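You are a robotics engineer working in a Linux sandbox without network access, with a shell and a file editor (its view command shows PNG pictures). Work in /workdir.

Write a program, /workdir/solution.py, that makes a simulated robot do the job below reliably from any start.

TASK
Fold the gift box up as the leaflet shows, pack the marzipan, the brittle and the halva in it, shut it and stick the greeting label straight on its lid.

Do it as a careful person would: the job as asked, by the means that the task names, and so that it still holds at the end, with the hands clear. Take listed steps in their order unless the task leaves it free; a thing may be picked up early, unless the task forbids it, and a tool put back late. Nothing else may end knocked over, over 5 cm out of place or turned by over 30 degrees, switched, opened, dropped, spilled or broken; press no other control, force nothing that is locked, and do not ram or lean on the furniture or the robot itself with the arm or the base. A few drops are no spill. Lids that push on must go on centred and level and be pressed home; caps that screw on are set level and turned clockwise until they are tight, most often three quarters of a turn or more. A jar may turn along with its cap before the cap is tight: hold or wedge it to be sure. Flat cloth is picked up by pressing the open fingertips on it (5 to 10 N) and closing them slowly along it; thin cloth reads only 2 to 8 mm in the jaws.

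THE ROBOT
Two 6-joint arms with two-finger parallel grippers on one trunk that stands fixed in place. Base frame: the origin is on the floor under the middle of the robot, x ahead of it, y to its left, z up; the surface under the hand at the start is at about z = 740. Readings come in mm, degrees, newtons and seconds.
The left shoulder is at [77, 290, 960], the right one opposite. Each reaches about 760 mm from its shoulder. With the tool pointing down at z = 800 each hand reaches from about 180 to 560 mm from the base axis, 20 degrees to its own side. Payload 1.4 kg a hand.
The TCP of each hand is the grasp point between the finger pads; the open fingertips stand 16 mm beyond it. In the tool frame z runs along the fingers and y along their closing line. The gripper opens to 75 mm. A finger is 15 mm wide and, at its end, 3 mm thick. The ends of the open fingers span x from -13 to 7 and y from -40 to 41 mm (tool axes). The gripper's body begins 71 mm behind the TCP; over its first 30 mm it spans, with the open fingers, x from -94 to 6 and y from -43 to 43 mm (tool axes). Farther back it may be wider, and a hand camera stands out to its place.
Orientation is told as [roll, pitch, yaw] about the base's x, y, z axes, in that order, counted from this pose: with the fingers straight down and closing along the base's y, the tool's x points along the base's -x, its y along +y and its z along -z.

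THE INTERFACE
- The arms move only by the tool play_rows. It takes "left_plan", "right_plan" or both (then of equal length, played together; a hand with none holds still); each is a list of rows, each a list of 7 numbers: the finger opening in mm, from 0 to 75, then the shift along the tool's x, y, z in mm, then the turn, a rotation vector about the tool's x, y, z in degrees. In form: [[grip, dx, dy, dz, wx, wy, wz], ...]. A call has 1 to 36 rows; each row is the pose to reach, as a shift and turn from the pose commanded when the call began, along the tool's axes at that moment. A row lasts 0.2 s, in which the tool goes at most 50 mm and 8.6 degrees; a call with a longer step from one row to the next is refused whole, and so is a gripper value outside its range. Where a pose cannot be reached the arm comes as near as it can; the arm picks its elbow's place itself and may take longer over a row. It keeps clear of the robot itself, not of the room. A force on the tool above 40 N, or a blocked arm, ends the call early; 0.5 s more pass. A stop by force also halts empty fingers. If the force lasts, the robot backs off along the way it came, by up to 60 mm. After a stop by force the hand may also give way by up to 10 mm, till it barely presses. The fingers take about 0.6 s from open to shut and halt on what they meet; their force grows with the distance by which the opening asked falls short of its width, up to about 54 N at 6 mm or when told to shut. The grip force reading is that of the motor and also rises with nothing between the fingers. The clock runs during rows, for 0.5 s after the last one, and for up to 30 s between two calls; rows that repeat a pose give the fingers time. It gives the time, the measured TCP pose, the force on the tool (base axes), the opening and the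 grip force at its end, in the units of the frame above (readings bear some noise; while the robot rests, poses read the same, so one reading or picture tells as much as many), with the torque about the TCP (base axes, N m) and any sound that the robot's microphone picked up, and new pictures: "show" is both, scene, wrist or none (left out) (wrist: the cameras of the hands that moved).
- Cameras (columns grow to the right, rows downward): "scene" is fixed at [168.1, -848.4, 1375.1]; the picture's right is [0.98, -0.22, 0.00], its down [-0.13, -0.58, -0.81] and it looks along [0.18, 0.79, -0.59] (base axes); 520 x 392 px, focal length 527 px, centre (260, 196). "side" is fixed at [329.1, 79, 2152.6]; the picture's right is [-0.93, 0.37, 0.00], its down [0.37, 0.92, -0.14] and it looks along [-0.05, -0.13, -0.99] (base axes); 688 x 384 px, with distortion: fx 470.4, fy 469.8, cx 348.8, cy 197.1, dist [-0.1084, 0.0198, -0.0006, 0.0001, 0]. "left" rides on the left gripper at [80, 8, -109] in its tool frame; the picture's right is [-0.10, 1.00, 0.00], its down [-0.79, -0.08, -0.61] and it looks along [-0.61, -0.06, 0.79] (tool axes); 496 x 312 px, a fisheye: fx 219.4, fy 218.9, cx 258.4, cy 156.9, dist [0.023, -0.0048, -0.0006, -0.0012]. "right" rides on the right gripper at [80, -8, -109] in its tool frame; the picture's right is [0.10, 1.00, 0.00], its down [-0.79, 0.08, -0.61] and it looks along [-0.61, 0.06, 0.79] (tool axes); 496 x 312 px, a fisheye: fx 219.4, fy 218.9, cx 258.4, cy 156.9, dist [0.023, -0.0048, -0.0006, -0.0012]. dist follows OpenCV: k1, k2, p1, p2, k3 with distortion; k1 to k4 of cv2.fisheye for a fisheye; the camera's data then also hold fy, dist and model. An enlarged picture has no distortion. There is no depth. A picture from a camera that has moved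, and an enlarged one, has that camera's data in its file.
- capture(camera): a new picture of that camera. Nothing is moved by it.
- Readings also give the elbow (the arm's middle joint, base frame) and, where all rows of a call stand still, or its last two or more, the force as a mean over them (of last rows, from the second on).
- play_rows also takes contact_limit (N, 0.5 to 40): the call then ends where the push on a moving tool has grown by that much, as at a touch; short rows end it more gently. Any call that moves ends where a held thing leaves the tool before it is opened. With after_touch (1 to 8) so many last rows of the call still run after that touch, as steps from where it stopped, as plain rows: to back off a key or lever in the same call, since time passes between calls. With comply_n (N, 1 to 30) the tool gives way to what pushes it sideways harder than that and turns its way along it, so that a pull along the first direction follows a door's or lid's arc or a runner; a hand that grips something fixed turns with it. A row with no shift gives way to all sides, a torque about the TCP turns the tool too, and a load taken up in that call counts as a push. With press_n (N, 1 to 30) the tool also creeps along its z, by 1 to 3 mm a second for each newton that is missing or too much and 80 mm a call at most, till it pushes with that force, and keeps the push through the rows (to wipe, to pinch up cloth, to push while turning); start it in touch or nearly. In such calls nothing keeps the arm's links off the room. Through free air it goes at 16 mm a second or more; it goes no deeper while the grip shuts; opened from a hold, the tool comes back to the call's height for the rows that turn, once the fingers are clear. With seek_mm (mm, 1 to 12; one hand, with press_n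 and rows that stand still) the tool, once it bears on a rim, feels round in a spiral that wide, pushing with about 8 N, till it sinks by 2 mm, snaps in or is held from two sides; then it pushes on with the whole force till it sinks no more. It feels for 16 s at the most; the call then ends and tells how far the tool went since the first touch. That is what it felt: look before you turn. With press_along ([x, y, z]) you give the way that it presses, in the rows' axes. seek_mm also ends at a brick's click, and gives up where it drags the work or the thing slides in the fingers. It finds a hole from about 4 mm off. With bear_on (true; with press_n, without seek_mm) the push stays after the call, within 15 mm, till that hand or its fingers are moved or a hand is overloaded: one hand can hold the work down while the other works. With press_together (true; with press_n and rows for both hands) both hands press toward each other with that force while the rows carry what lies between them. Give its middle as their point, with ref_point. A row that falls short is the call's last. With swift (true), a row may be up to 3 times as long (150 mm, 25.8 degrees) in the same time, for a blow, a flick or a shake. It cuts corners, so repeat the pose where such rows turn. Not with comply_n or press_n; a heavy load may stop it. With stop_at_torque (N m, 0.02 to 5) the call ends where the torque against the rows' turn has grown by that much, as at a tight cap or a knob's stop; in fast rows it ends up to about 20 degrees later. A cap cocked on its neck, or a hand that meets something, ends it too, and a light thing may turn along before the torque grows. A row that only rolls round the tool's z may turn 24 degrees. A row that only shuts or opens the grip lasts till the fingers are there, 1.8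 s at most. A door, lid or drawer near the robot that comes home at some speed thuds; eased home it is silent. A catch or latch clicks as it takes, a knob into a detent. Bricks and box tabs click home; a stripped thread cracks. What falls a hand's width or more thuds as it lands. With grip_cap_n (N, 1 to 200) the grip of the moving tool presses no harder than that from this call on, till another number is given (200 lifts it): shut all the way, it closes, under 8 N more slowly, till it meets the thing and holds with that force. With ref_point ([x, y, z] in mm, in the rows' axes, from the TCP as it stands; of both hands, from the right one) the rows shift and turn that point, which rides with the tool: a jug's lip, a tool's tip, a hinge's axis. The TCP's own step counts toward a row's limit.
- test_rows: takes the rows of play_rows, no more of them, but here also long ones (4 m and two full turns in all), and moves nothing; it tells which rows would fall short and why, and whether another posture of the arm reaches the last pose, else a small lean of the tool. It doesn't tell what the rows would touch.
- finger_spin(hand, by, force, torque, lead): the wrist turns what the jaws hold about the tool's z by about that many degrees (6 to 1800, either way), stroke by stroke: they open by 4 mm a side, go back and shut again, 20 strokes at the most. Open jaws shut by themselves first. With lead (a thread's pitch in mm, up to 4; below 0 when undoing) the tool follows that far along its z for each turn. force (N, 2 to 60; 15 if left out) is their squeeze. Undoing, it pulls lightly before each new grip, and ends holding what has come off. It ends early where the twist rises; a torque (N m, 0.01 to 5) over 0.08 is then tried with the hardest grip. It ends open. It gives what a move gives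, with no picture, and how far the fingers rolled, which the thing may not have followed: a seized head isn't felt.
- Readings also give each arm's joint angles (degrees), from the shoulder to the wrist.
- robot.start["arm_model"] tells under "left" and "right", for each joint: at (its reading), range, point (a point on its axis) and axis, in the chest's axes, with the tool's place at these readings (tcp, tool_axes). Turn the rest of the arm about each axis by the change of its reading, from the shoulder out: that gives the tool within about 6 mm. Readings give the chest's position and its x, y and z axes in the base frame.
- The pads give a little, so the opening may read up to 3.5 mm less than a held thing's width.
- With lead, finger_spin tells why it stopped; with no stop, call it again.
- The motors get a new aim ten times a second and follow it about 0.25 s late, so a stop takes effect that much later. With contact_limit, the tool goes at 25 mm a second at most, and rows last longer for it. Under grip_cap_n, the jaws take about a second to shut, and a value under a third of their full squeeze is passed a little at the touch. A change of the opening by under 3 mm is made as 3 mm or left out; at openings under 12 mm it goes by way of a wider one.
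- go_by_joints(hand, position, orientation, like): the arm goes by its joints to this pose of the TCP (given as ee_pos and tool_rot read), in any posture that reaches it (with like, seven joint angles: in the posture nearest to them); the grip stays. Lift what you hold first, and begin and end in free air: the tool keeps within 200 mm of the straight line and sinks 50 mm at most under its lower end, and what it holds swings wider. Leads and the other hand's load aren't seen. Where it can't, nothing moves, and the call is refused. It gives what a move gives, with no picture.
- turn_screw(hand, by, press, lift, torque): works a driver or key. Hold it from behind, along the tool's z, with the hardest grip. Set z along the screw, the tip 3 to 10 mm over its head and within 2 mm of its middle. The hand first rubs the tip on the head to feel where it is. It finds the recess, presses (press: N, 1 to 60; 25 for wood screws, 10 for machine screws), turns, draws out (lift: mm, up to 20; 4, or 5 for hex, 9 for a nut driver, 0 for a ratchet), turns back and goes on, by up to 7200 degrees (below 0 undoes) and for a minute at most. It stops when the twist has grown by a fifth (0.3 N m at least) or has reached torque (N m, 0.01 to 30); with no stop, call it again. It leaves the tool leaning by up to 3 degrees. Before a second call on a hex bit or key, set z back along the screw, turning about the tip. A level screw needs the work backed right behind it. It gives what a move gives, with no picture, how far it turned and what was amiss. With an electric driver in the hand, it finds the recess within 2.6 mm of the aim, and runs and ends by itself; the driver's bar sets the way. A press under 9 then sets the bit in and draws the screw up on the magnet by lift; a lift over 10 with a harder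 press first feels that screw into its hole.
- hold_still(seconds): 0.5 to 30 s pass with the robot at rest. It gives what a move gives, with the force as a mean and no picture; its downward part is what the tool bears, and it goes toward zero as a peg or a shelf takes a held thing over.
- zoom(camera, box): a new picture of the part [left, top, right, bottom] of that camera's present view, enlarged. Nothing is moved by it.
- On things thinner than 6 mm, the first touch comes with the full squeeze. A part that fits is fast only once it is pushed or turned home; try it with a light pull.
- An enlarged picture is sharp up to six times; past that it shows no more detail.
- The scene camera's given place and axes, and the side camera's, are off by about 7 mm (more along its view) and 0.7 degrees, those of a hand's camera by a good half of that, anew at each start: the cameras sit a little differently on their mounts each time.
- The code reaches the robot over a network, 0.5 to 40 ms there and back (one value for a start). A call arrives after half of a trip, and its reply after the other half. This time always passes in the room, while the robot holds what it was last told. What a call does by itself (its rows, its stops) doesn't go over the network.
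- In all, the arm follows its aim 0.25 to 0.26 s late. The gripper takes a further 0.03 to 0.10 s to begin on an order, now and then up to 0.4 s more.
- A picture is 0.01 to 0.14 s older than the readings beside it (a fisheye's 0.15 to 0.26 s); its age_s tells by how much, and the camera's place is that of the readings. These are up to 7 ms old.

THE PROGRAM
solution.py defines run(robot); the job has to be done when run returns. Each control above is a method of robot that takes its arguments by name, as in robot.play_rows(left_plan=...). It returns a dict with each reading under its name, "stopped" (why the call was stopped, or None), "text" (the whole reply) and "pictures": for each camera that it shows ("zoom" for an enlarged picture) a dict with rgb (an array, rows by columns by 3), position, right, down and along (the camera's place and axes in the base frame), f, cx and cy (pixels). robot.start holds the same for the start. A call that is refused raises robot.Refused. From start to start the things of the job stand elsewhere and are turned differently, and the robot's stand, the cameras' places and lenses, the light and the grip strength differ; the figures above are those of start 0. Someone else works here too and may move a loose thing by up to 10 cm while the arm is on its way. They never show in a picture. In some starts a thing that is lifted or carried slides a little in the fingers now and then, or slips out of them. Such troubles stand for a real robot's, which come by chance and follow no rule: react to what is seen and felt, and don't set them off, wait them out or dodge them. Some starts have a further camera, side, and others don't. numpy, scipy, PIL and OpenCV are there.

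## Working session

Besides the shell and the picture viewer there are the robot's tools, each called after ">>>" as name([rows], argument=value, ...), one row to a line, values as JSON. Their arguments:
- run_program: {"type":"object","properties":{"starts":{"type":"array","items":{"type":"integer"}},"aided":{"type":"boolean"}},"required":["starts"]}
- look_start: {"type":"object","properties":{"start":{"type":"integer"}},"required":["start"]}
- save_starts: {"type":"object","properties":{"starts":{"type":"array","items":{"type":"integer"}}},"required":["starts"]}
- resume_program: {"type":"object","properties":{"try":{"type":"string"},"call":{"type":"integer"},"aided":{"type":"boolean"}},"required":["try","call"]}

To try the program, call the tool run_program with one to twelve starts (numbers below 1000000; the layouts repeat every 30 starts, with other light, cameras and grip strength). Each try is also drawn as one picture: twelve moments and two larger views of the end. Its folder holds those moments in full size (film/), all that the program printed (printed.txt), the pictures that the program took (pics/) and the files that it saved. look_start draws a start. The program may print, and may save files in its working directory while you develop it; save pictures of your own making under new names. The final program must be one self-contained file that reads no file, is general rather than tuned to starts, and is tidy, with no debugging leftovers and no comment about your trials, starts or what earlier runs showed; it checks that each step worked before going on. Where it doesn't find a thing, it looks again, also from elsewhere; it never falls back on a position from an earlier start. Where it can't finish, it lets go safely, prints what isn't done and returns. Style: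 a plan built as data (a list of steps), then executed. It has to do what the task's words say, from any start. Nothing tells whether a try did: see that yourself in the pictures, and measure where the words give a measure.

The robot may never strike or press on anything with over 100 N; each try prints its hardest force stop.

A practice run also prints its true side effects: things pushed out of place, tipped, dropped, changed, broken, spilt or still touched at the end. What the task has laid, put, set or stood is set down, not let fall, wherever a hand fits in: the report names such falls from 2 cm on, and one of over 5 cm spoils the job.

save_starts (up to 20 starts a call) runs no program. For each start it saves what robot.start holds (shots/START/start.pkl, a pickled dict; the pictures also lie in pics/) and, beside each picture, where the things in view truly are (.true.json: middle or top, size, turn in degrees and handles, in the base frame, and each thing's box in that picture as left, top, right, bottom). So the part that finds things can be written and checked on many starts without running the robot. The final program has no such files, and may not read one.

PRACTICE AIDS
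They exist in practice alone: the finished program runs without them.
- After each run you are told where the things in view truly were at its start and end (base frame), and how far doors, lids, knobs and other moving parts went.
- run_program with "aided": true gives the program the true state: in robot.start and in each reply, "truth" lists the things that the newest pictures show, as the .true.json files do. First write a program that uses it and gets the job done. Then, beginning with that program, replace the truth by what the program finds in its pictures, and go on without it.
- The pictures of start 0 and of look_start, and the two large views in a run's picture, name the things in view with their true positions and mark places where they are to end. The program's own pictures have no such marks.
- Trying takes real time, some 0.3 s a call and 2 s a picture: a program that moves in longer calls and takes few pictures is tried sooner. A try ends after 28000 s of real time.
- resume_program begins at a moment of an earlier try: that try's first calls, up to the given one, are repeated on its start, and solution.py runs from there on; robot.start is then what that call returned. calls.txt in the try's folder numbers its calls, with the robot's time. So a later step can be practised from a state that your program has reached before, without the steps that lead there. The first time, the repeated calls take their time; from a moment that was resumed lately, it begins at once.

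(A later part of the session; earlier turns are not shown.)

>>> run_program(starts=[28,25,1,19,21,16], aided=true)

```text
start 28: the program ran to its end; ended at 63 s after 25 calls; force stops 0; side effects: none; picture: runs/009_start28/film.png
truly, at the start (base frame, mm): gift box middle [329.0, 10.0, 741.0], turned -86.0 degrees; marzipan middle [450.0, 361.0, 757.0], turned -63.0 degrees; gift box inside top [333.0, 10.0, 743.0], turned -86.0 degrees; brittle middle [520.0, 404.0, 756.0], turned -59.0 degrees; halva middle [590.0, 446.0, 757.0], turned -55.0 degrees; greeting label middle [449.0, -299.0, 815.0], turned -61.0 degrees; gift box front wall middle [237.0, 4.0, 741.0], turned to -0.0 degrees (shut 90.0, open 0.0); gift box right front ear middle [246.0, -118.0, 741.0], turned to -0.0 degrees (shut 90.0, open 0.0); gift box right outer wall middle [338.0, -120.0, 741.0], turned to 0.0 degrees (shut 90.0, open 0.0); gift box right wall top middle [341.0, -154.0, 741.0], turned to 0.0 degrees (shut 90.0, open 0.0); gift box right inner wall middle [343.0, -189.0, 741.0], turned to 0.0 degrees (shut 90.0, open 0.0); gift box back wall middle [422.0, 16.0, 741.0], turned to -0.0 degrees (shut 90.0, open 0.0); gift box right back ear middle [429.0, -106.0, 741.0], turned to 0.0 degrees (shut 90.0, open 0.0); gift box left front ear middle [229.0, 126.0, 741.0], turned to -0.0 degrees (shut 90.0, open 0.0); gift box left outer wall middle [320.0, 140.0, 741.0], turned to 0.0 degrees (shut 90.0, open 0.0); gift box left wall top middle [318.0, 174.0, 741.0], turned to 0.0 degrees (shut 90.0, open 0.0)
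truly, at the end (base frame, mm): gift box middle [329.0, 10.0, 741.0], turned -86.0 degrees; marzipan middle [450.0, 361.0, 757.0], turned -63.0 degrees; gift box inside top [333.0, 11.0, 743.0], turned -86.0 degrees; brittle middle [520.0, 404.0, 756.0], turned -59.0 degrees; halva middle [590.0, 446.0, 757.0], turned -55.0 degrees; greeting label middle [449.0, -299.0, 815.0], turned -61.0 degrees; gift box back wall middle [422.0, 17.0, 742.0], turned to 0.0 degrees (shut 90.0, open 0.0); gift box right outer wall middle [338.0, -119.0, 742.0], turned to 0.0 degrees (shut 90.0, open 0.0); gift box right back ear middle [429.0, -106.0, 742.0], turned to 0.0 degrees (shut 90.0, open 0.0); gift box right wall top middle [341.0, -154.0, 742.0], turned to -0.0 degrees (shut 90.0, open 0.0); gift box front wall middle [237.0, 4.0, 742.0], turned to 0.0 degrees (shut 90.0, open 0.0); gift box left inner wall middle [316.0, 209.0, 742.0], turned to -0.0 degrees (shut 90.0, open 0.0); gift box right front ear middle [246.0, -118.0, 742.0], turned to 0.0 degrees (shut 90.0, open 0.0); gift box lid middle [513.0, 23.0, 741.0], turned to -0.0 degrees (shut 90.0, open 0.0); gift box left wall top middle [318.0, 175.0, 742.0], turned to -0.0 degrees (shut 90.0, open 0.0); gift box right inner wall middle [343.0, -188.0, 742.0], turned to -0.0 degrees (shut 90.0, open 0.0)
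truly, parts that move: gift box front wall turns from 90 (shut) to 0 (open) degrees: -0 at the start, -0 to -0 on the way, 0 at the end; gift box right front ear turns from 90 (shut) to 0 (open) degrees: -0 at the start, -0 to -0 on the way, 0 at the end; gift box right outer wall turns from 90 (shut) to 0 (open) degrees: 0 at the start, 0 to 0 on the way, 0 at the end; gift box right wall top turns from 90 (shut) to 0 (open) degrees: 0 at the start, 0 to 0 on the way, -0 at the end; gift box right inner wall turns from 90 (shut) to 0 (open) degrees: 0 at the start, 0 to 0 on the way, -0 at the end; gift box back wall turns from 90 (shut) to 0 (open) degrees: -0 at the start, -0 to -0 on the way, 0 at the end; gift box right back ear turns from 90 (shut) to 0 (open) degrees: 0 at the start, 0 to 0 on the way, 0 at the end; gift box left front ear turns from 90 (shut) to 0 (open) degrees: -0 at the start, -0 to -0 on the way, 0 at the end

start 25: the program ran to its end; ended at 68 s after 25 calls; force stops 0; side effects: none; picture: runs/009_start25/film.png
truly, at the start (base frame, mm): gift box middle [353.0, -28.0, 741.0], turned -98.0 degrees; marzipan middle [530.0, 301.0, 757.0], turned -23.0 degrees; gift box inside top [357.0, -28.0, 743.0], turned -98.0 degrees; brittle middle [557.0, 379.0, 756.0], turned -19.0 degrees; halva middle [584.0, 456.0, 757.0], turned -15.0 degrees; greeting label middle [479.0, -349.0, 815.0], turned -63.0 degrees; gift box front wall middle [261.0, -15.0, 741.0], turned to 0.0 degrees (shut 90.0, open 0.0); gift box right front ear middle [245.0, -137.0, 741.0], turned to -0.0 degrees (shut 90.0, open 0.0); gift box right outer wall middle [335.0, -157.0, 741.0], turned to 0.0 degrees (shut 90.0, open 0.0);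 gift box left front ear middle [279.0, 106.0, 741.0], turned to -0.0 degrees (shut 90.0, open 0.0); gift box right wall top middle [330.0, -191.0, 741.0], turned to 0.0 degrees (shut 90.0, open 0.0); gift box left outer wall middle [371.0, 101.0, 741.0], turned to 0.0 degrees (shut 90.0, open 0.0); gift box back wall middle [445.0, -41.0, 741.0], turned to -0.0 degrees (shut 90.0, open 0.0); gift box right inner wall middle [326.0, -225.0, 741.0], turned to 0.0 degrees (shut 90.0, open 0.0); gift box right back ear middle [427.0, -162.0, 741.0], turned to 0.0 degrees (shut 90.0, open 0.0); gift box left wall top middle [375.0, 135.0, 741.0], turned to 0.0 degrees (shut 90.0, open 0.0)
truly, at the end (base frame, mm): gift box middle [353.0, -28.0, 741.0], turned -98.0 degrees; marzipan middle [530.0, 301.0, 757.0], turned -23.0 degrees; gift box inside top [357.0, -28.0, 743.0], turned -98.0 degrees; brittle middle [557.0, 379.0, 756.0], turned -19.0 degrees; halva middle [584.0, 456.0, 757.0], turned -15.0 degrees; greeting label middle [479.0, -349.0, 815.0], turned -63.0 degrees; gift box back wall middle [445.0, -40.0, 742.0], turned to 0.0 degrees (shut 90.0, open 0.0); gift box right outer wall middle [335.0, -156.0, 742.0], turned to 0.0 degrees (shut 90.0, open 0.0); gift box right back ear middle [427.0, -161.0, 742.0], turned to 0.0 degrees (shut 90.0, open 0.0); gift box front wall middle [261.0, -15.0, 742.0], turned to 0.0 degrees (shut 90.0, open 0.0); gift box right wall top middle [330.0, -191.0, 742.0], turned to -0.0 degrees (shut 90.0, open 0.0); gift box left inner wall middle [380.0, 170.0, 742.0], turned to -0.0 degrees (shut 90.0, open 0.0); gift box right front ear middle [245.0, -136.0, 742.0], turned to 0.0 degrees (shut 90.0, open 0.0); gift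 box lid middle [536.0, -53.0, 742.0], turned to -0.0 degrees (shut 90.0, open 0.0); gift box right inner wall middle [326.0, -225.0, 742.0], turned to -0.0 degrees (shut 90.0, open 0.0); gift box left wall top middle [375.0, 136.0, 742.0], turned to -0.0 degrees (shut 90.0, open 0.0)
truly, parts that move: gift box front wall turns from 90 (shut) to 0 (open) degrees: 0 at the start, 0 to 0 on the way, 0 at the end; gift box right front ear turns from 90 (shut) to 0 (open) degrees: -0 at the start, -0 to -0 on the way, 0 at the end; gift box right outer wall turns from 90 (shut) to 0 (open) degrees: 0 at the start, 0 to 0 on the way, 0 at the end; gift box left front ear turns from 90 (shut) to 0 (open) degrees: -0 at the start, -0 to -0 on the way, 0 at the end; gift box right wall top turns from 90 (shut) to 0 (open) degrees: 0 at the start, 0 to 0 on the way, -0 at the end; gift box left outer wall turns from 90 (shut) to 0 (open) degrees: 0 at the start, 0 to 0 on the way, 0 at the end; gift box back wall turns from 90 (shut) to 0 (open) degrees: -0 at the start, -0 to -0 on the way, 0 at the end; gift box right inner wall turns from 90 (shut) to 0 (open) degrees: 0 at the start, 0 to 0 on the way, -0 at the end

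start 1: the program ran to its end; ended at 64 s after 25 calls; force stops 0; side effects: none; picture: runs/009_start1/film.png
truly, at the start (base frame, mm): gift box middle [379.0, -35.0, 741.0], turned -93.0 degrees; marzipan middle [504.0, 319.0, 757.0], turned -117.0 degrees; gift box inside top [383.0, -35.0, 743.0], turned -93.0 degrees; brittle middle [580.0, 286.0, 756.0], turned -113.0 degrees; halva middle [655.0, 254.0, 757.0], turned -109.0 degrees; greeting label middle [468.0, -422.0, 815.0], turned -89.0 degrees; gift box right front ear middle [281.0, -152.0, 741.0], turned to -0.0 degrees (shut 90.0, open 0.0); gift box front wall middle [286.0, -30.0, 741.0], turned to 0.0 degrees (shut 90.0, open 0.0); gift box right outer wall middle [372.0, -164.0, 741.0], turned to 0.0 degrees (shut 90.0, open 0.0); gift box right wall top middle [370.0, -199.0, 741.0], turned to 0.0 degrees (shut 90.0, open 0.0); gift box right inner wall middle [369.0, -233.0, 741.0], turned to 0.0 degrees (shut 90.0, open 0.0); gift box right back ear middle [464.0, -162.0, 741.0], turned to 0.0 degrees (shut 90.0, open 0.0); gift box back wall middle [472.0, -39.0, 741.0], turned to -0.0 degrees (shut 90.0, open 0.0); gift box left front ear middle [294.0, 92.0, 741.0], turned to -0.0 degrees (shut 90.0, open 0.0); gift box left outer wall middle [386.0, 95.0, 741.0], turned to 0.0 degrees (shut 90.0, open 0.0); gift box left wall top middle [387.0, 130.0, 741.0], turned to 0.0 degrees (shut 90.0, open 0.0)
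truly, at the end (base frame, mm): gift box middle [379.0, -35.0, 741.0], turned -93.0 degrees; marzipan middle [504.0, 319.0, 757.0], turned -117.0 degrees; gift box inside top [383.0, -35.0, 743.0], turned -93.0 degrees; brittle middle [580.0, 286.0, 756.0], turned -113.0 degrees; halva middle [655.0, 254.0, 757.0], turned -109.0 degrees; greeting label middle [468.0, -422.0, 815.0], turned -89.0 degrees; gift box back wall middle [472.0, -39.0, 741.0], turned to 0.0 degrees (shut 90.0, open 0.0); gift box right outer wall middle [372.0, -164.0, 742.0], turned to 0.0 degrees (shut 90.0, open 0.0); gift box right back ear middle [464.0, -162.0, 742.0], turned to 0.0 degrees (shut 90.0, open 0.0); gift box right wall top middle [370.0, -199.0, 742.0], turned to -0.0 degrees (shut 90.0, open 0.0); gift box front wall middle [286.0, -30.0, 742.0], turned to 0.0 degrees (shut 90.0, open 0.0); gift box right front ear middle [281.0, -152.0, 742.0], turned to 0.0 degrees (shut 90.0, open 0.0); gift box left inner wall middle [389.0, 164.0, 742.0], turned to -0.0 degrees (shut 90.0, open 0.0); gift box lid middle [563.0, -44.0, 741.0], turned to -0.0 degrees (shut 90.0, open 0.0); gift box right inner wall middle [368.0, -233.0, 742.0], turned to -0.0 degrees (shut 90.0, open 0.0); gift box right lid wing middle [558.0, -154.0, 742.0], turned to 0.0 degrees (shut 90.0, open 0.0)
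truly, parts that move: gift box right front ear turns from 90 (shut) to 0 (open) degrees: -0 at the start, -0 to -0 on the way, 0 at the end; gift box front wall turns from 90 (shut) to 0 (open) degrees: 0 at the start, 0 to 0 on the way, 0 at the end; gift box right outer wall turns from 90 (shut) to 0 (open) degrees: 0 at the start, 0 to 0 on the way, 0 at the end; gift box right wall top turns from 90 (shut) to 0 (open) degrees: 0 at the start, 0 to 0 on the way, -0 at the end; gift box right inner wall turns from 90 (shut) to 0 (open) degrees: 0 at the start, 0 to 0 on the way, -0 at the end; gift box right back ear turns from 90 (shut) to 0 (open) degrees: 0 at the start, 0 to 0 on the way, 0 at the end; gift box back wall turns from 90 (shut) to 0 (open) degrees: -0 at the start, -0 to -0 on the way, 0 at the end; gift box left front ear turns from 90 (shut) to 0 (open) degrees: -0 at the start, -0 to -0 on the way, 0 at the end

start 19: the program ran to its end; ended at 63 s after 25 calls; force stops 0; side effects: none; picture: runs/009_start19/film.png
truly, at the start (base frame, mm): gift box middle [258.0, 31.0, 741.0], turned -86.0 degrees; marzipan middle [436.0, 293.0, 757.0], turned 13.0 degrees; gift box inside top [262.0, 32.0, 743.0], turned -86.0 degrees; brittle middle [412.0, 371.0, 756.0], turned 17.0 degrees; halva middle [388.0, 450.0, 757.0], turned 21.0 degrees; greeting label middle [415.0, -344.0, 815.0], turned -117.0 degrees; gift box right outer wall middle [267.0, -98.0, 741.0], turned to 0.0 degrees (shut 90.0, open 0.0); gift box right wall top middle [269.0, -133.0, 741.0], turned to 0.0 degrees (shut 90.0, open 0.0); gift box right back ear middle [358.0, -85.0, 741.0], turned to 0.0 degrees (shut 90.0, open 0.0); gift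 box right front ear middle [175.0, -97.0, 741.0], turned to 0.0 degrees (shut 90.0, open 0.0); gift box back wall middle [351.0, 38.0, 741.0], turned to -0.0 degrees (shut 90.0, open 0.0); gift box right inner wall middle [271.0, -167.0, 741.0], turned to 0.0 degrees (shut 90.0, open 0.0); gift box front wall middle [166.0, 25.0, 741.0], turned to 0.0 degrees (shut 90.0, open 0.0); gift box right lid wing middle [450.0, -67.0, 741.0], turned to 0.0 degrees (shut 90.0, open 0.0); gift box lid middle [442.0, 44.0, 741.0], turned to -0.0 degrees (shut 90.0, open 0.0); gift box left outer wall middle [250.0, 161.0, 741.0], turned to 0.0 degrees (shut 90.0, open 0.0)
truly, at the end (base frame, mm): gift box middle [258.0, 31.0, 741.0], turned -86.0 degrees; marzipan middle [436.0, 293.0, 757.0], turned 13.0 degrees; gift box inside top [262.0, 32.0, 743.0], turned -86.0 degrees; brittle middle [412.0, 371.0, 756.0], turned 17.0 degrees; halva middle [388.0, 450.0, 757.0], turned 21.0 degrees; greeting label middle [415.0, -344.0, 815.0], turned -117.0 degrees; gift box back wall middle [351.0, 38.0, 742.0], turned to 0.0 degrees (shut 90.0, open 0.0); gift box right outer wall middle [267.0, -98.0, 742.0], turned to 0.0 degrees (shut 90.0, open 0.0); gift box right back ear middle [358.0, -85.0, 742.0], turned to 0.0 degrees (shut 90.0, open 0.0); gift box right wall top middle [269.0, -133.0, 742.0], turned to -0.0 degrees (shut 90.0, open 0.0); gift box front wall middle [166.0, 25.0, 741.0], turned to 0.0 degrees (shut 90.0, open 0.0); gift box right front ear middle [175.0, -97.0, 742.0], turned to 0.0 degrees (shut 90.0, open 0.0); gift box left inner wall middle [245.0, 230.0, 742.0], turned to -0.0 degrees (shut 90.0, open 0.0); gift box lid middle [442.0, 44.0, 742.0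], turned to -0.0 degrees (shut 90.0, open 0.0); gift box right inner wall middle [271.0, -167.0, 742.0], turned to -0.0 degrees (shut 90.0, open 0.0); gift box right lid wing middle [450.0, -67.0, 742.0], turned to 0.0 degrees (shut 90.0, open 0.0)
truly, parts that move: gift box right outer wall turns from 90 (shut) to 0 (open) degrees: 0 at the start, 0 to 0 on the way, 0 at the end; gift box right wall top turns from 90 (shut) to 0 (open) degrees: 0 at the start, 0 to 0 on the way, -0 at the end; gift box right back ear turns from 90 (shut) to 0 (open) degrees: 0 at the start, 0 to 0 on the way, 0 at the end; gift box right front ear turns from 90 (shut) to 0 (open) degrees: 0 at the start, 0 to 0 on the way, 0 at the end; gift box back wall turns from 90 (shut) to 0 (open) degrees: -0 at the start, -0 to -0 on the way, 0 at the end; gift box right inner wall turns from 90 (shut) to 0 (open) degrees: 0 at the start, 0 to 0 on the way, -0 at the end; gift box front wall turns from 90 (shut) to 0 (open) degrees: 0 at the start, 0 to 0 on the way, 0 at the end; gift box right lid wing turns from 90 (shut) to 0 (open) degrees: 0 at the start, 0 to 0 on the way, 0 at the end

start 21: the program ran to its end; ended at 61 s after 25 calls; force stops 0; side effects: none; picture: runs/009_start21/film.png
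truly, at the start (base frame, mm): gift box middle [409.0, 16.0, 741.0], turned -86.0 degrees; marzipan middle [442.0, 343.0, 757.0], turned -70.0 degrees; gift box inside top [413.0, 16.0, 743.0], turned -86.0 degrees; brittle middle [517.0, 377.0, 756.0], turned -66.0 degrees; halva middle [592.0, 410.0, 757.0], turned -62.0 degrees; greeting label middle [570.0, -330.0, 815.0], turned -71.0 degrees; gift box front wall middle [317.0, 9.0, 741.0], turned to 0.0 degrees (shut 90.0, open 0.0); gift box right front ear middle [327.0, -113.0, 741.0], turned to 0.0 degrees (shut 90.0, open 0.0); gift box right outer wall middle [419.0, -114.0, 741.0], turned to 0.0 degrees (shut 90.0, open 0.0); gift box left front ear middle [309.0, 131.0, 741.0], turned to 0.0 degrees (shut 90.0, open 0.0); gift box right wall top middle [422.0, -149.0, 741.0], turned to 0.0 degrees (shut 90.0, open 0.0); gift box left inner wall middle [395.0, 214.0, 741.0], turned to 0.0 degrees (shut 90.0, open 0.0); gift box left wall top middle [397.0, 180.0, 741.0], turned to 0.0 degrees (shut 90.0, open 0.0); gift box right inner wall middle [424.0, -183.0, 741.0], turned to 0.0 degrees (shut 90.0, open 0.0); gift box left outer wall middle [400.0, 145.0, 741.0], turned to 0.0 degrees (shut 90.0, open 0.0); gift box back wall middle [502.0, 23.0, 741.0], turned to -0.0 degrees (shut 90.0, open 0.0)
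truly, at the end (base frame, mm): gift box middle [409.0, 16.0, 741.0], turned -86.0 degrees; marzipan middle [442.0, 343.0, 757.0], turned -70.0 degrees; gift box inside top [413.0, 16.0, 743.0], turned -86.0 degrees; brittle middle [517.0, 377.0, 756.0], turned -66.0 degrees; halva middle [592.0, 410.0, 757.0], turned -62.0 degrees; greeting label middle [570.0, -330.0, 815.0], turned -71.0 degrees; gift box back wall middle [502.0, 23.0, 742.0], turned to 0.0 degrees (shut 90.0, open 0.0); gift box right back ear middle [510.0, -100.0, 742.0], turned to 0.0 degrees (shut 90.0, open 0.0); gift box right outer wall middle [419.0, -114.0, 742.0], turned to 0.0 degrees (shut 90.0, open 0.0); gift box lid middle [593.0, 29.0, 742.0], turned to -0.0 degrees (shut 90.0, open 0.0); gift box right wall top middle [422.0, -149.0, 742.0], turned to -0.0 degrees (shut 90.0, open 0.0); gift box front wall middle [317.0, 9.0, 742.0], turned to -0.0 degrees (shut 90.0, open 0.0); gift box left inner wall middle [395.0, 214.0, 742.0], turned to -0.0 degrees (shut 90.0, open 0.0); gift box right lid wing middle [602.0, -81.0, 742.0], turned to 0.0 degrees (shut 90.0, open 0.0); gift box left back ear middle [492.0, 145.0, 742.0], turned to 0.0 degrees (shut 90.0, open 0.0); gift box right front ear middle [327.0, -113.0, 742.0], turned to 0.0 degrees (shut 90.0, open 0.0)
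truly, parts that move: gift box front wall turns from 90 (shut) to 0 (open) degrees: 0 at the start, 0 to 0 on the way, -0 at the end; gift box right front ear turns from 90 (shut) to 0 (open) degrees: 0 at the start, 0 to 0 on the way, 0 at the end; gift box right outer wall turns from 90 (shut) to 0 (open) degrees: 0 at the start, 0 to 0 on the way, 0 at the end; gift box left front ear turns from 90 (shut) to 0 (open) degrees: 0 at the start, 0 to 0 on the way, 0 at the end; gift box right wall top turns from 90 (shut) to 0 (open) degrees: 0 at the start, 0 to 0 on the way, -0 at the end; gift box left inner wall turns from 90 (shut) to 0 (open) degrees: 0 at the start, 0 to 0 on the way, -0 at the end; gift box left wall top turns from 90 (shut) to 0 (open) degrees: 0 at the start, 0 to 0 on the way, -0 at the end; gift box right inner wall turns from 90 (shut) to 0 (open) degrees: 0 at the start, 0 to 0 on the way, -0 at the end
unreachable right [442.7 -21.8 877.5] [0. 0. 0.] [33.1 67.1 24.1 88.  90.  33.1] 6.841749128695925

start 16: the program ran to its end; ended at 62 s after 25 calls; force stops 0; side effects: none; picture: runs/009_start16/film.png
truly, at the start (base frame, mm): gift box middle [360.0, -109.0, 741.0], turned -98.0 degrees; marzipan middle [457.0, 222.0, 757.0], turned -10.0 degrees; gift box inside top [364.0, -110.0, 743.0], turned -98.0 degrees; brittle middle [465.0, 304.0, 756.0], turned -6.0 degrees; halva middle [473.0, 385.0, 757.0], turned -2.0 degrees; greeting label middle [468.0, -413.0, 815.0], turned -117.0 degrees; gift box right outer wall middle [342.0, -238.0, 741.0], turned to 0.0 degrees (shut 90.0, open 0.0); gift box right wall top middle [337.0, -273.0, 741.0], turned to 0.0 degrees (shut 90.0, open 0.0);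 gift box right back ear middle [434.0, -243.0, 741.0], turned to 0.0 degrees (shut 90.0, open 0.0); gift box back wall middle [452.0, -122.0, 741.0], turned to -0.0 degrees (shut 90.0, open 0.0); gift box right front ear middle [252.0, -218.0, 741.0], turned to -0.0 degrees (shut 90.0, open 0.0); gift box front wall middle [268.0, -97.0, 741.0], turned to 0.0 degrees (shut 90.0, open 0.0); gift box right inner wall middle [332.0, -307.0, 741.0], turned to 0.0 degrees (shut 90.0, open 0.0); gift box right lid wing middle [528.0, -244.0, 741.0], turned to 0.0 degrees (shut 90.0, open 0.0); gift box lid middle [542.0, -135.0, 741.0], turned to -0.0 degrees (shut 90.0, open 0.0); gift box left outer wall middle [377.0, 19.0, 741.0], turned to 0.0 degrees (shut 90.0, open 0.0)
truly, at the end (base frame, mm): gift box middle [359.0, -109.0, 741.0], turned -98.0 degrees; marzipan middle [457.0, 222.0, 757.0], turned -10.0 degrees; gift box inside top [363.0, -110.0, 743.0], turned -98.0 degrees; brittle middle [465.0, 304.0, 756.0], turned -6.0 degrees; halva middle [473.0, 385.0, 757.0], turned -2.0 degrees; greeting label middle [468.0, -413.0, 815.0], turned -117.0 degrees; gift box back wall middle [452.0, -122.0, 742.0], turned to 0.0 degrees (shut 90.0, open 0.0); gift box right outer wall middle [342.0, -238.0, 742.0], turned to 0.0 degrees (shut 90.0, open 0.0); gift box right back ear middle [434.0, -243.0, 742.0], turned to 0.0 degrees (shut 90.0, open 0.0); gift box right wall top middle [337.0, -272.0, 742.0], turned to -0.0 degrees (shut 90.0, open 0.0); gift box front wall middle [267.0, -97.0, 741.0], turned to -0.0 degrees (shut 90.0, open 0.0); gift box right front ear middle [252.0, -218.0, 742.0], turned to 0.0 degrees (shut 90.0, open 0.0); gift box lid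 middle [542.0, -134.0, 742.0], turned to -0.0 degrees (shut 90.0, open 0.0); gift box right inner wall middle [332.0, -306.0, 742.0], turned to -0.0 degrees (shut 90.0, open 0.0); gift box left inner wall middle [386.0, 88.0, 742.0], turned to -0.0 degrees (shut 90.0, open 0.0); gift box right lid wing middle [528.0, -244.0, 742.0], turned to 0.0 degrees (shut 90.0, open 0.0)
truly, parts that move: gift box right outer wall turns from 90 (shut) to 0 (open) degrees: 0 at the start, 0 to 0 on the way, 0 at the end; gift box right wall top turns from 90 (shut) to 0 (open) degrees: 0 at the start, 0 to 0 on the way, -0 at the end; gift box right back ear turns from 90 (shut) to 0 (open) degrees: 0 at the start, 0 to 0 on the way, 0 at the end; gift box back wall turns from 90 (shut) to 0 (open) degrees: -0 at the start, -0 to -0 on the way, 0 at the end; gift box right front ear turns from 90 (shut) to 0 (open) degrees: -0 at the start, -0 to -0 on the way, 0 at the end; gift box front wall turns from 90 (shut) to 0 (open) degrees: 0 at the start, 0 to 0 on the way, -0 at the end; gift box right inner wall turns from 90 (shut) to 0 (open) degrees: 0 at the start, 0 to 0 on the way, -0 at the end; gift box right lid wing turns from 90 (shut) to 0 (open) degrees: 0 at the start, 0 to 0 on the way, 0 at the end
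unreachable left [396.3 -73.6 817.5] [0. 0. 0.] [44.5 82.3  7.4 88.  90.  44.5] 7.210444757450789
unreachable left [396.3 -73.6 817.5] [0. 0. 0.] [44.5 82.3  7.4 88.  90.  44.5] 7.210445101913465
unreachable left [396.3 -73.6 808.5] [0. 0. 0.] [44.5 77.8 18.5 83.3 90.  44.5] 4.787652892631103
unreachable left [396.3 -73.6 799.5] [0. 0. 0.] [44.5 81.1 13.8 84.8 90.  44.5] 2.907670477092843
unreachable left [396.3 -73.6 790.5] [0. 0. 0.] [44.5 82.1 13.7 83.9 90.  44.5] 1.6127112406560649
unreachable left [396.3 -73.6 792.2] [0. 0. 0.] [44.5 81.9 13.7 84.1 90.  44.5] 1.8406760291217574
unreachable left [396.3 -73.6 806.4] [0. 0. 0.] [44.5 82.3  9.8 87.5 90.  44.5] 4.329492030239959
unreachable left [396.3 -73.6 820.6] [0. 0. 0.] [44.5 81.9  7.3 88.  90.  44.5] 8.224589602835023
unreachable left [396.3 -73.6 834.8] [0. 0. 0.] [44.5 79.6  9.1 88.  90.  44.5] 14.202622457033819
unreachable left [396.3 -73.6 849.1] [0. 0. 0.] [44.5 78.7  7.7 88.  90.  44.5] 19.32246893048588
unreachable left [396.3 -73.6 863.3] [0. 0. 0.] [44.5 77.2  7.7 88.  90.  44.5] 23.953879113351036
unreachable left [396.3 -73.6 877.5] [0. 0. 0.] [44.5 75.7  7.7 88.  90.  44.6] 28.94324257488435
unreachable left [393.  -42.7 884.1] [0. 0. 0.] [42.3 69.4 17.6 88.  90.  42.3] 40.04758090595814
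```

```bash
cd /workdir && ls -la . dev runs | head -100 && wc -l dev/*.py
```

```text
.:
total 52
drwxr-xr-x  8 agent agent  4096 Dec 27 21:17 .
drwxr-xr-x 22 root  root   4096 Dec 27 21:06 ..
drwxr-xr-x  2 agent agent  4096 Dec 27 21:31 dev
drwxr-xr-x  2 agent agent  4096 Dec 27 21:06 pics
drwxr-xr-x 16 agent agent  4096 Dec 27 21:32 runs
drwxr-xr-x 32 agent agent  4096 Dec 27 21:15 shots
-rw-r--r--  1 agent agent 16815 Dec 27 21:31 solution.py
drwxr-xr-x  3 agent agent  4096 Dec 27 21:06 start0
drwxr-xr-x  2 agent agent  4096 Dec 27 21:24 v

dev:
total 76
drwxr-xr-x 2 agent agent 4096 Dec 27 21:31 .
drwxr-xr-x 8 agent agent 4096 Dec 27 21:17 ..
-rw-r--r-- 1 agent agent 1747 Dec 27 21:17 base.py
-rw-r--r-- 1 agent agent 4473 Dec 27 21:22 boxm.py
-rw-r--r-- 1 agent agent 1691 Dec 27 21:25 calfit.py
-rw-r--r-- 1 agent agent 2286 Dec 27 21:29 dbg.py
-rw-r--r-- 1 agent agent 1209 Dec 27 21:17 e1.py
-rw-r--r-- 1 agent agent 1527 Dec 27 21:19 e2.py
-rw-r--r-- 1 agent agent 1098 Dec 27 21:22 e3.py
-rw-r--r-- 1 agent agent 1328 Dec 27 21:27 e4.py
-rw-r--r-- 1 agent agent 1198 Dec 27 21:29 e5.py
-rw-r--r-- 1 agent agent 1425 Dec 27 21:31 e6.py
-rw-r--r-- 1 agent agent 1397 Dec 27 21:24 kin.py
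-rw-r--r-- 1 agent agent  835 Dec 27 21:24 lib.py
-rw-r--r-- 1 agent agent 5487 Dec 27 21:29 mot.py
-rw-r--r-- 1 agent agent  391 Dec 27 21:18 ortho.py
-rw-r--r-- 1 agent agent  916 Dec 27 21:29 show.py

runs:
total 64
drwxr-xr-x 16 agent agent 4096 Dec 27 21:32 .
drwxr-xr-x  8 agent agent 4096 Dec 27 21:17 ..
drwxr-xr-x  4 agent agent 4096 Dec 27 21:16 003_start0
drwxr-xr-x  4 agent agent 4096 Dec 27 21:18 004_start11
drwxr-xr-x  4 agent agent 4096 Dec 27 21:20 005_start0
drwxr-xr-x  4 agent agent 4096 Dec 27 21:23 006_start25
drwxr-xr-x  4 agent agent 4096 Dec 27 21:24 006_start28
drwxr-xr-x  4 agent agent 4096 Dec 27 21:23 006_start7
drwxr-xr-x  4 agent agent 4096 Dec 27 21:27 007_start28
drwxr-xr-x  4 agent agent 4096 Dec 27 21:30 008_start28
drwxr-xr-x  4 agent agent 4096 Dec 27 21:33 009_start1
drwxr-xr-x  4 agent agent 4096 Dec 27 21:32 009_start16
drwxr-xr-x  4 agent agent 4096 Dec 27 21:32 009_start19
drwxr-xr-x  4 agent agent 4096 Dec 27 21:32 009_start21
drwxr-xr-x  4 agent agent 4096 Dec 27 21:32 009_start25
drwxr-xr-x  4 agent agent 4096 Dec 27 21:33 009_start28
   36 dev/base.py
   88 dev/boxm.py
   33 dev/calfit.py
   36 dev/dbg.py
   24 dev/e1.py
   29 dev/e2.py
   19 dev/e3.py
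   24 dev/e4.py
   20 dev/e5.py
   25 dev/e6.py
   28 dev/kin.py
   16 dev/lib.py
  106 dev/mot.py
    9 dev/ortho.py
   17 dev/show.py
  510 total
```

```bash
cd /workdir && cat dev/base.py dev/boxm.py dev/kin.py
```

```text
import numpy as np, cv2, time, pickle, json
from scipy.spatial.transform import Rotation as Rot
R0=np.diag([-1.,1.,-1.])
def rpy2R(r): return Rot.from_euler('xyz',r,degrees=True).as_matrix()@R0
def R2rpy(R): return Rot.from_matrix(R@R0.T).as_euler('xyz',degrees=True)
def rv(v): return Rot.from_rotvec(np.asarray(v,float),degrees=True).as_matrix()
def logR(R): return Rot.from_matrix(R).as_rotvec(degrees=True)
def T_(R,p):
    T=np.eye(4); T[:3,:3]=R; T[:3,3]=p; return T
def inv(T): return T_(T[:3,:3].T,-T[:3,:3].T@T[:3,3])
def Rx(a): return rv([a,0,0])
def Ry(a): return rv([0,a,0])
def Rz(a): return rv([0,0,a])
def interp(A,B,s):
    return T_(A[:3,:3]@rv(s*logR(A[:3,:3].T@B[:3,:3])),A[:3,3]*(1-s)+B[:3,3]*s)
def pose(r,h): return T_(rpy2R(r[h+'_tool_rot']),r[h+'_ee_pos'])
def camT(p): return T_(np.stack([p['right'],p['down'],p['along']],1),p['position'])
def project(p,P,T=None):
    if T is None: T=camT(p)
    Q=(np.asarray(P,float)-T[:3,3])@T[:3,:3]
    f=p['f']; fy=p.get('fy',f)
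    if p.get('model')=='fisheye':
        r=np.hypot(Q[...,0],Q[...,1])+1e-9; th=np.arctan2(r,Q[...,2]); k=p['dist']
        d=th*(1+k[0]*th**2+k[1]*th**4+k[2]*th**6+k[3]*th**8)/r
        x,y=Q[...,0]*d,Q[...,1]*d
    else:
        x,y=Q[...,0]/Q[...,2],Q[...,1]/Q[...,2]
        if 'dist' in p:
            k=p['dist']; r2=x*x+y*y; d=1+k[0]*r2+k[1]*r2**2+k[4]*r2**3
            x,y=x*d+2*k[2]*x*y+k[3]*(r2+2*x*x),y*d+k[2]*(r2+2*y*y)+2*k[3]*x*y
    return np.stack([f*x+p['cx'],fy*y+p['cy']],-1)
def loadpic(fn):
    p=json.load(open(fn.replace('.png','.json')))
    p={k:(np.array(v) if isinstance(v,list) else v) for k,v in p.items()}
    p['rgb']=cv2.imread(fn)[:,:,::-1].copy(); return p
np.set_printoptions(precision=1,suppress=True,linewidth=200)
# ---- the blank, flat, in the box frame: x to the lid, y to the left, z up from the card's middle plane
HALF_T=1.4
XW,XL,XT=61.6,124.6,244.3
YW,YTOP,YIN,YEAR,YWING=98.35,161.3,168.0,95.0,87.1
def mir(pts,sx=1,sy=1):
    p=np.array(pts,float)*[sx,sy]
    return p if sx*sy>0 else p[::-1]
def sym(pts):
    p=np.array(pts,float); return np.vstack([p,(p*[1,-1])[::-1]])
EAR=[(64.5,95),(121.5,95),(119.3,127),(106,152),(68.5,152),(64.5,148)]
WING=[(126.5,87.1),(237.5,87.1),(219,141),(178,141),(161,132),(146,120),(138,112),(132,103),(128,95)]
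PANELS={}
def add(name,parent,piv,axis,poly):
    poly=np.array(poly,float)
    if np.sum(poly[:,0]*np.roll(poly[:,1],-1)-poly[:,1]*np.roll(poly[:,0],-1))<0: poly=poly[::-1]
    PANELS[name]=dict(parent=parent,piv=np.r_[piv,0.],axis=np.r_[axis,0.],poly=poly)
add('base',None,(0,0),(1,0),sym([(-XW,YW),(XW,YW)]))
add('front','base',(-XW,0),(0,1),sym([(-XW,YEAR),(-124,YEAR),(-124,10),(-117,7),(-114,2)]))
add('back','base',(XW,0),(0,-1),sym([(XW,YEAR),(XL,YEAR)]))
add('lid','back',(XL,0),(0,-1),sym([(XL,YWING),(XT,YWING)]))
add('tuck','lid',(XT,0),(0,-1),sym([(XT,82.3),(283,82),(292,79),(298.5,72.5),(301,63)]))
for s,n in ((1,'L'),(-1,'R')):
    add('outer'+n,'base',(0,s*YW),(s,0),mir([(-62.5,YW),(62.5,YW),(62.5,YTOP),(-62.5,YTOP)],1,s))
    add('top'+n,'outer'+n,(0,s*YTOP),(s,0),mir([(-58,YTOP),(58,YTOP),(58,YIN),(-58,YIN)],1,s))
    add('inner'+n,'top'+n,(0,s*YIN),(s,0),mir([(-58,YIN),(58,YIN),(55.7,228.5),(-55.7,228.5)],1,s))
    add('earF'+n,'front',(0,s*YEAR),(s,0),mir(EAR,-1,s))
    add('earB'+n,'back',(0,s*YEAR),(s,0),mir(EAR,1,s))
    add('wing'+n,'lid',(0,s*YWING),(s,0),mir(WING,1,s))
def frames(ang):
    F={}
    for n,p in PANELS.items():
        if p['parent'] is None: F[n]=np.eye(4); continue
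        R=rv(p['axis']*ang.get(n,0.))
        F[n]=F[p['parent']]@T_(R,p['piv']-R@p['piv'])
    return F
def tf(T,P): return np.asarray(P,float)@T[:3,:3].T+T[:3,3]
def flat_outline(step=4.):
    pts,nrm=[],[]
    polys=[p['poly'].astype(np.float32) for p in PANELS.values()]
    for poly in polys:
        for a,b in zip(poly,np.roll(poly,-1,0)):
            L=np.linalg.norm(b-a)
            if L<6: continue
            d=(b-a)/L; n=np.array([d[1],-d[0]])
            for s in np.linspace(2.5,L-2.5,max(1,int(L/step))):
                q=a+d*s
                if all(cv2.pointPolygonTest(o,tuple(float(v) for v in q+n*k),False)<0 for o in polys for k in (1,7)):
                    pts.append(q); nrm.append(n)
    z=np.zeros((len(pts),1))
    return np.hstack([pts,z]),np.hstack([nrm,z])
def greenness(rgb):
    a=cv2.GaussianBlur(rgb.astype(np.float32),(0,0),.7)+6
    return np.log(a[...,1]/a[...,0])
def sample(img,u):
    u=(u-.5).astype(np.float32)
    return cv2.remap(img,u[...,0],u[...,1],cv2.INTER_LINEAR,borderMode=cv2.BORDER_CONSTANT,borderValue=np.nan)
def delta(x): return T_(rv(x[3:6]),x[:3])
def fit_flat(p,B,C,reaches=(20,12,8,5,3,3),prior=None):
    """refine camera pose C so that the flat blank at B fits"""
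    P,N=flat_outline()
    P=tf(B,P+[0,0,HALF_T]); N=N@B[:3,:3].T
    g=greenness(p['rgb'])
    C0=C.copy()
    for reach in reaches:
        u=project(p,P,C); t=project(p,P+np.cross([0,0,1],N),C)-u
        n=np.stack([t[:,1],-t[:,0]],1); n/=np.linalg.norm(n,axis=1)[:,None]
        n*=np.sign(((project(p,P+N,C)-u)*n).sum(1))[:,None]
        s=np.arange(-reach-2,reach+2.1,.5)
        prof=sample(g,u[:,None]+s[None,:,None]*n[:,None])
        d=prof[:,:-6]-prof[:,6:]; d=np.where((prof[:,:-6]>.12)&(prof[:,6:]<.1),d,-1); d=np.nan_to_num(d,nan=-1)
        k=np.argmax(d,1); ok=d.max(1)>.3
        off=np.zeros(len(u))
        for i in np.flatnonzero(ok):
            seg=prof[i,k[i]:k[i]+7]; off[i]=s[k[i]]+.5*np.sum((seg-seg[-1])/(seg[0]-seg[-1]))-.25
        tgt=u+off[:,None]*n
        from scipy.optimize import least_squares
        def res(x):
            return ((project(p,P[ok],C@delta(x))-tgt[ok])*n[ok]).sum(1)
        sol=least_squares(res,np.zeros(6),loss='soft_l1' if reach>6 else 'cauchy',f_scale=max(.5,reach/6))
        C=C@delta(sol.x)
    return C,ok.sum(),np.median(np.abs(sol.fun))
def draw_box(img,p,B,ang,C=None,scale=1,col=(255,0,255)):
    F=frames(ang)
    for n,q in PANELS.items():
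        poly=q['poly']; pts=np.vstack([np.linspace(a,b,6) for a,b in zip(poly,np.roll(poly,-1,0))])
        u=project(p,tf(B@F[n],np.c_[pts,np.full(len(pts),HALF_T)]),C)*scale-.5
        cv2.polylines(img,[(u*16).astype(np.int32)],True,col,1,cv2.LINE_AA,4)
    return img
JOINTS=(0,1,3,4,5,6)
class Kin:
    def __init__(s,m,chest=960.):
        s.at=np.array(m['at'])[list(JOINTS)]; s.rng=np.array(m['range'])[list(JOINTS)]
        s.pt=np.array(m['point'])[list(JOINTS)]+[0,0,chest]; s.ax=np.array(m['axis'])[list(JOINTS)]
        s.ax/=np.linalg.norm(s.ax,axis=1)[:,None]
        u,_,v=np.linalg.svd(np.array(m['tool_axes']).T)
        s.T0=T_(u@v,np.array(m['tcp'])+[0,0,chest])
    def chain(s,q):
        T=np.eye(4); pts=[]; axs=[]
        for p,a,d in zip(s.pt,s.ax,np.radians(q-s.at)):
            pts.append(T[:3,:3]@p+T[:3,3]); axs.append(T[:3,:3]@a)
            R=cv2.Rodrigues(a*d)[0]; T=T@T_(R,p-R@p)
        return T@s.T0,np.array(pts),np.array(axs)
    def fk(s,q): return s.chain(q)[0]
    def jac(s,q):
        T,p,a=s.chain(q)
        return T,np.vstack([np.radians(np.cross(a,T[:3,3]-p)).T,a.T])
    def ik(s,G,q,n=30):
        q=np.array(q,float)
        for _ in range(n):
            T,J=s.jac(q); e=np.r_[G[:3,3]-T[:3,3],np.degrees(cv2.Rodrigues(G[:3,:3]@T[:3,:3].T)[0][:,0])]
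            if np.abs(e).max()<.02: break
            w=np.array([1,1,1,4,4,4.]); Jw=J*w[:,None]
            d=np.linalg.solve(Jw.T@Jw+.02*np.eye(6),Jw.T@(e*w))
            q=np.clip(q+d*min(1,25/np.abs(d).max()),s.rng[:,0],s.rng[:,1])
        return q,np.linalg.norm(e[:3])+4*np.linalg.norm(e[3:])
def joints(r,h): return np.array(r[h+'_joint angles'])[list(JOINTS)]
```

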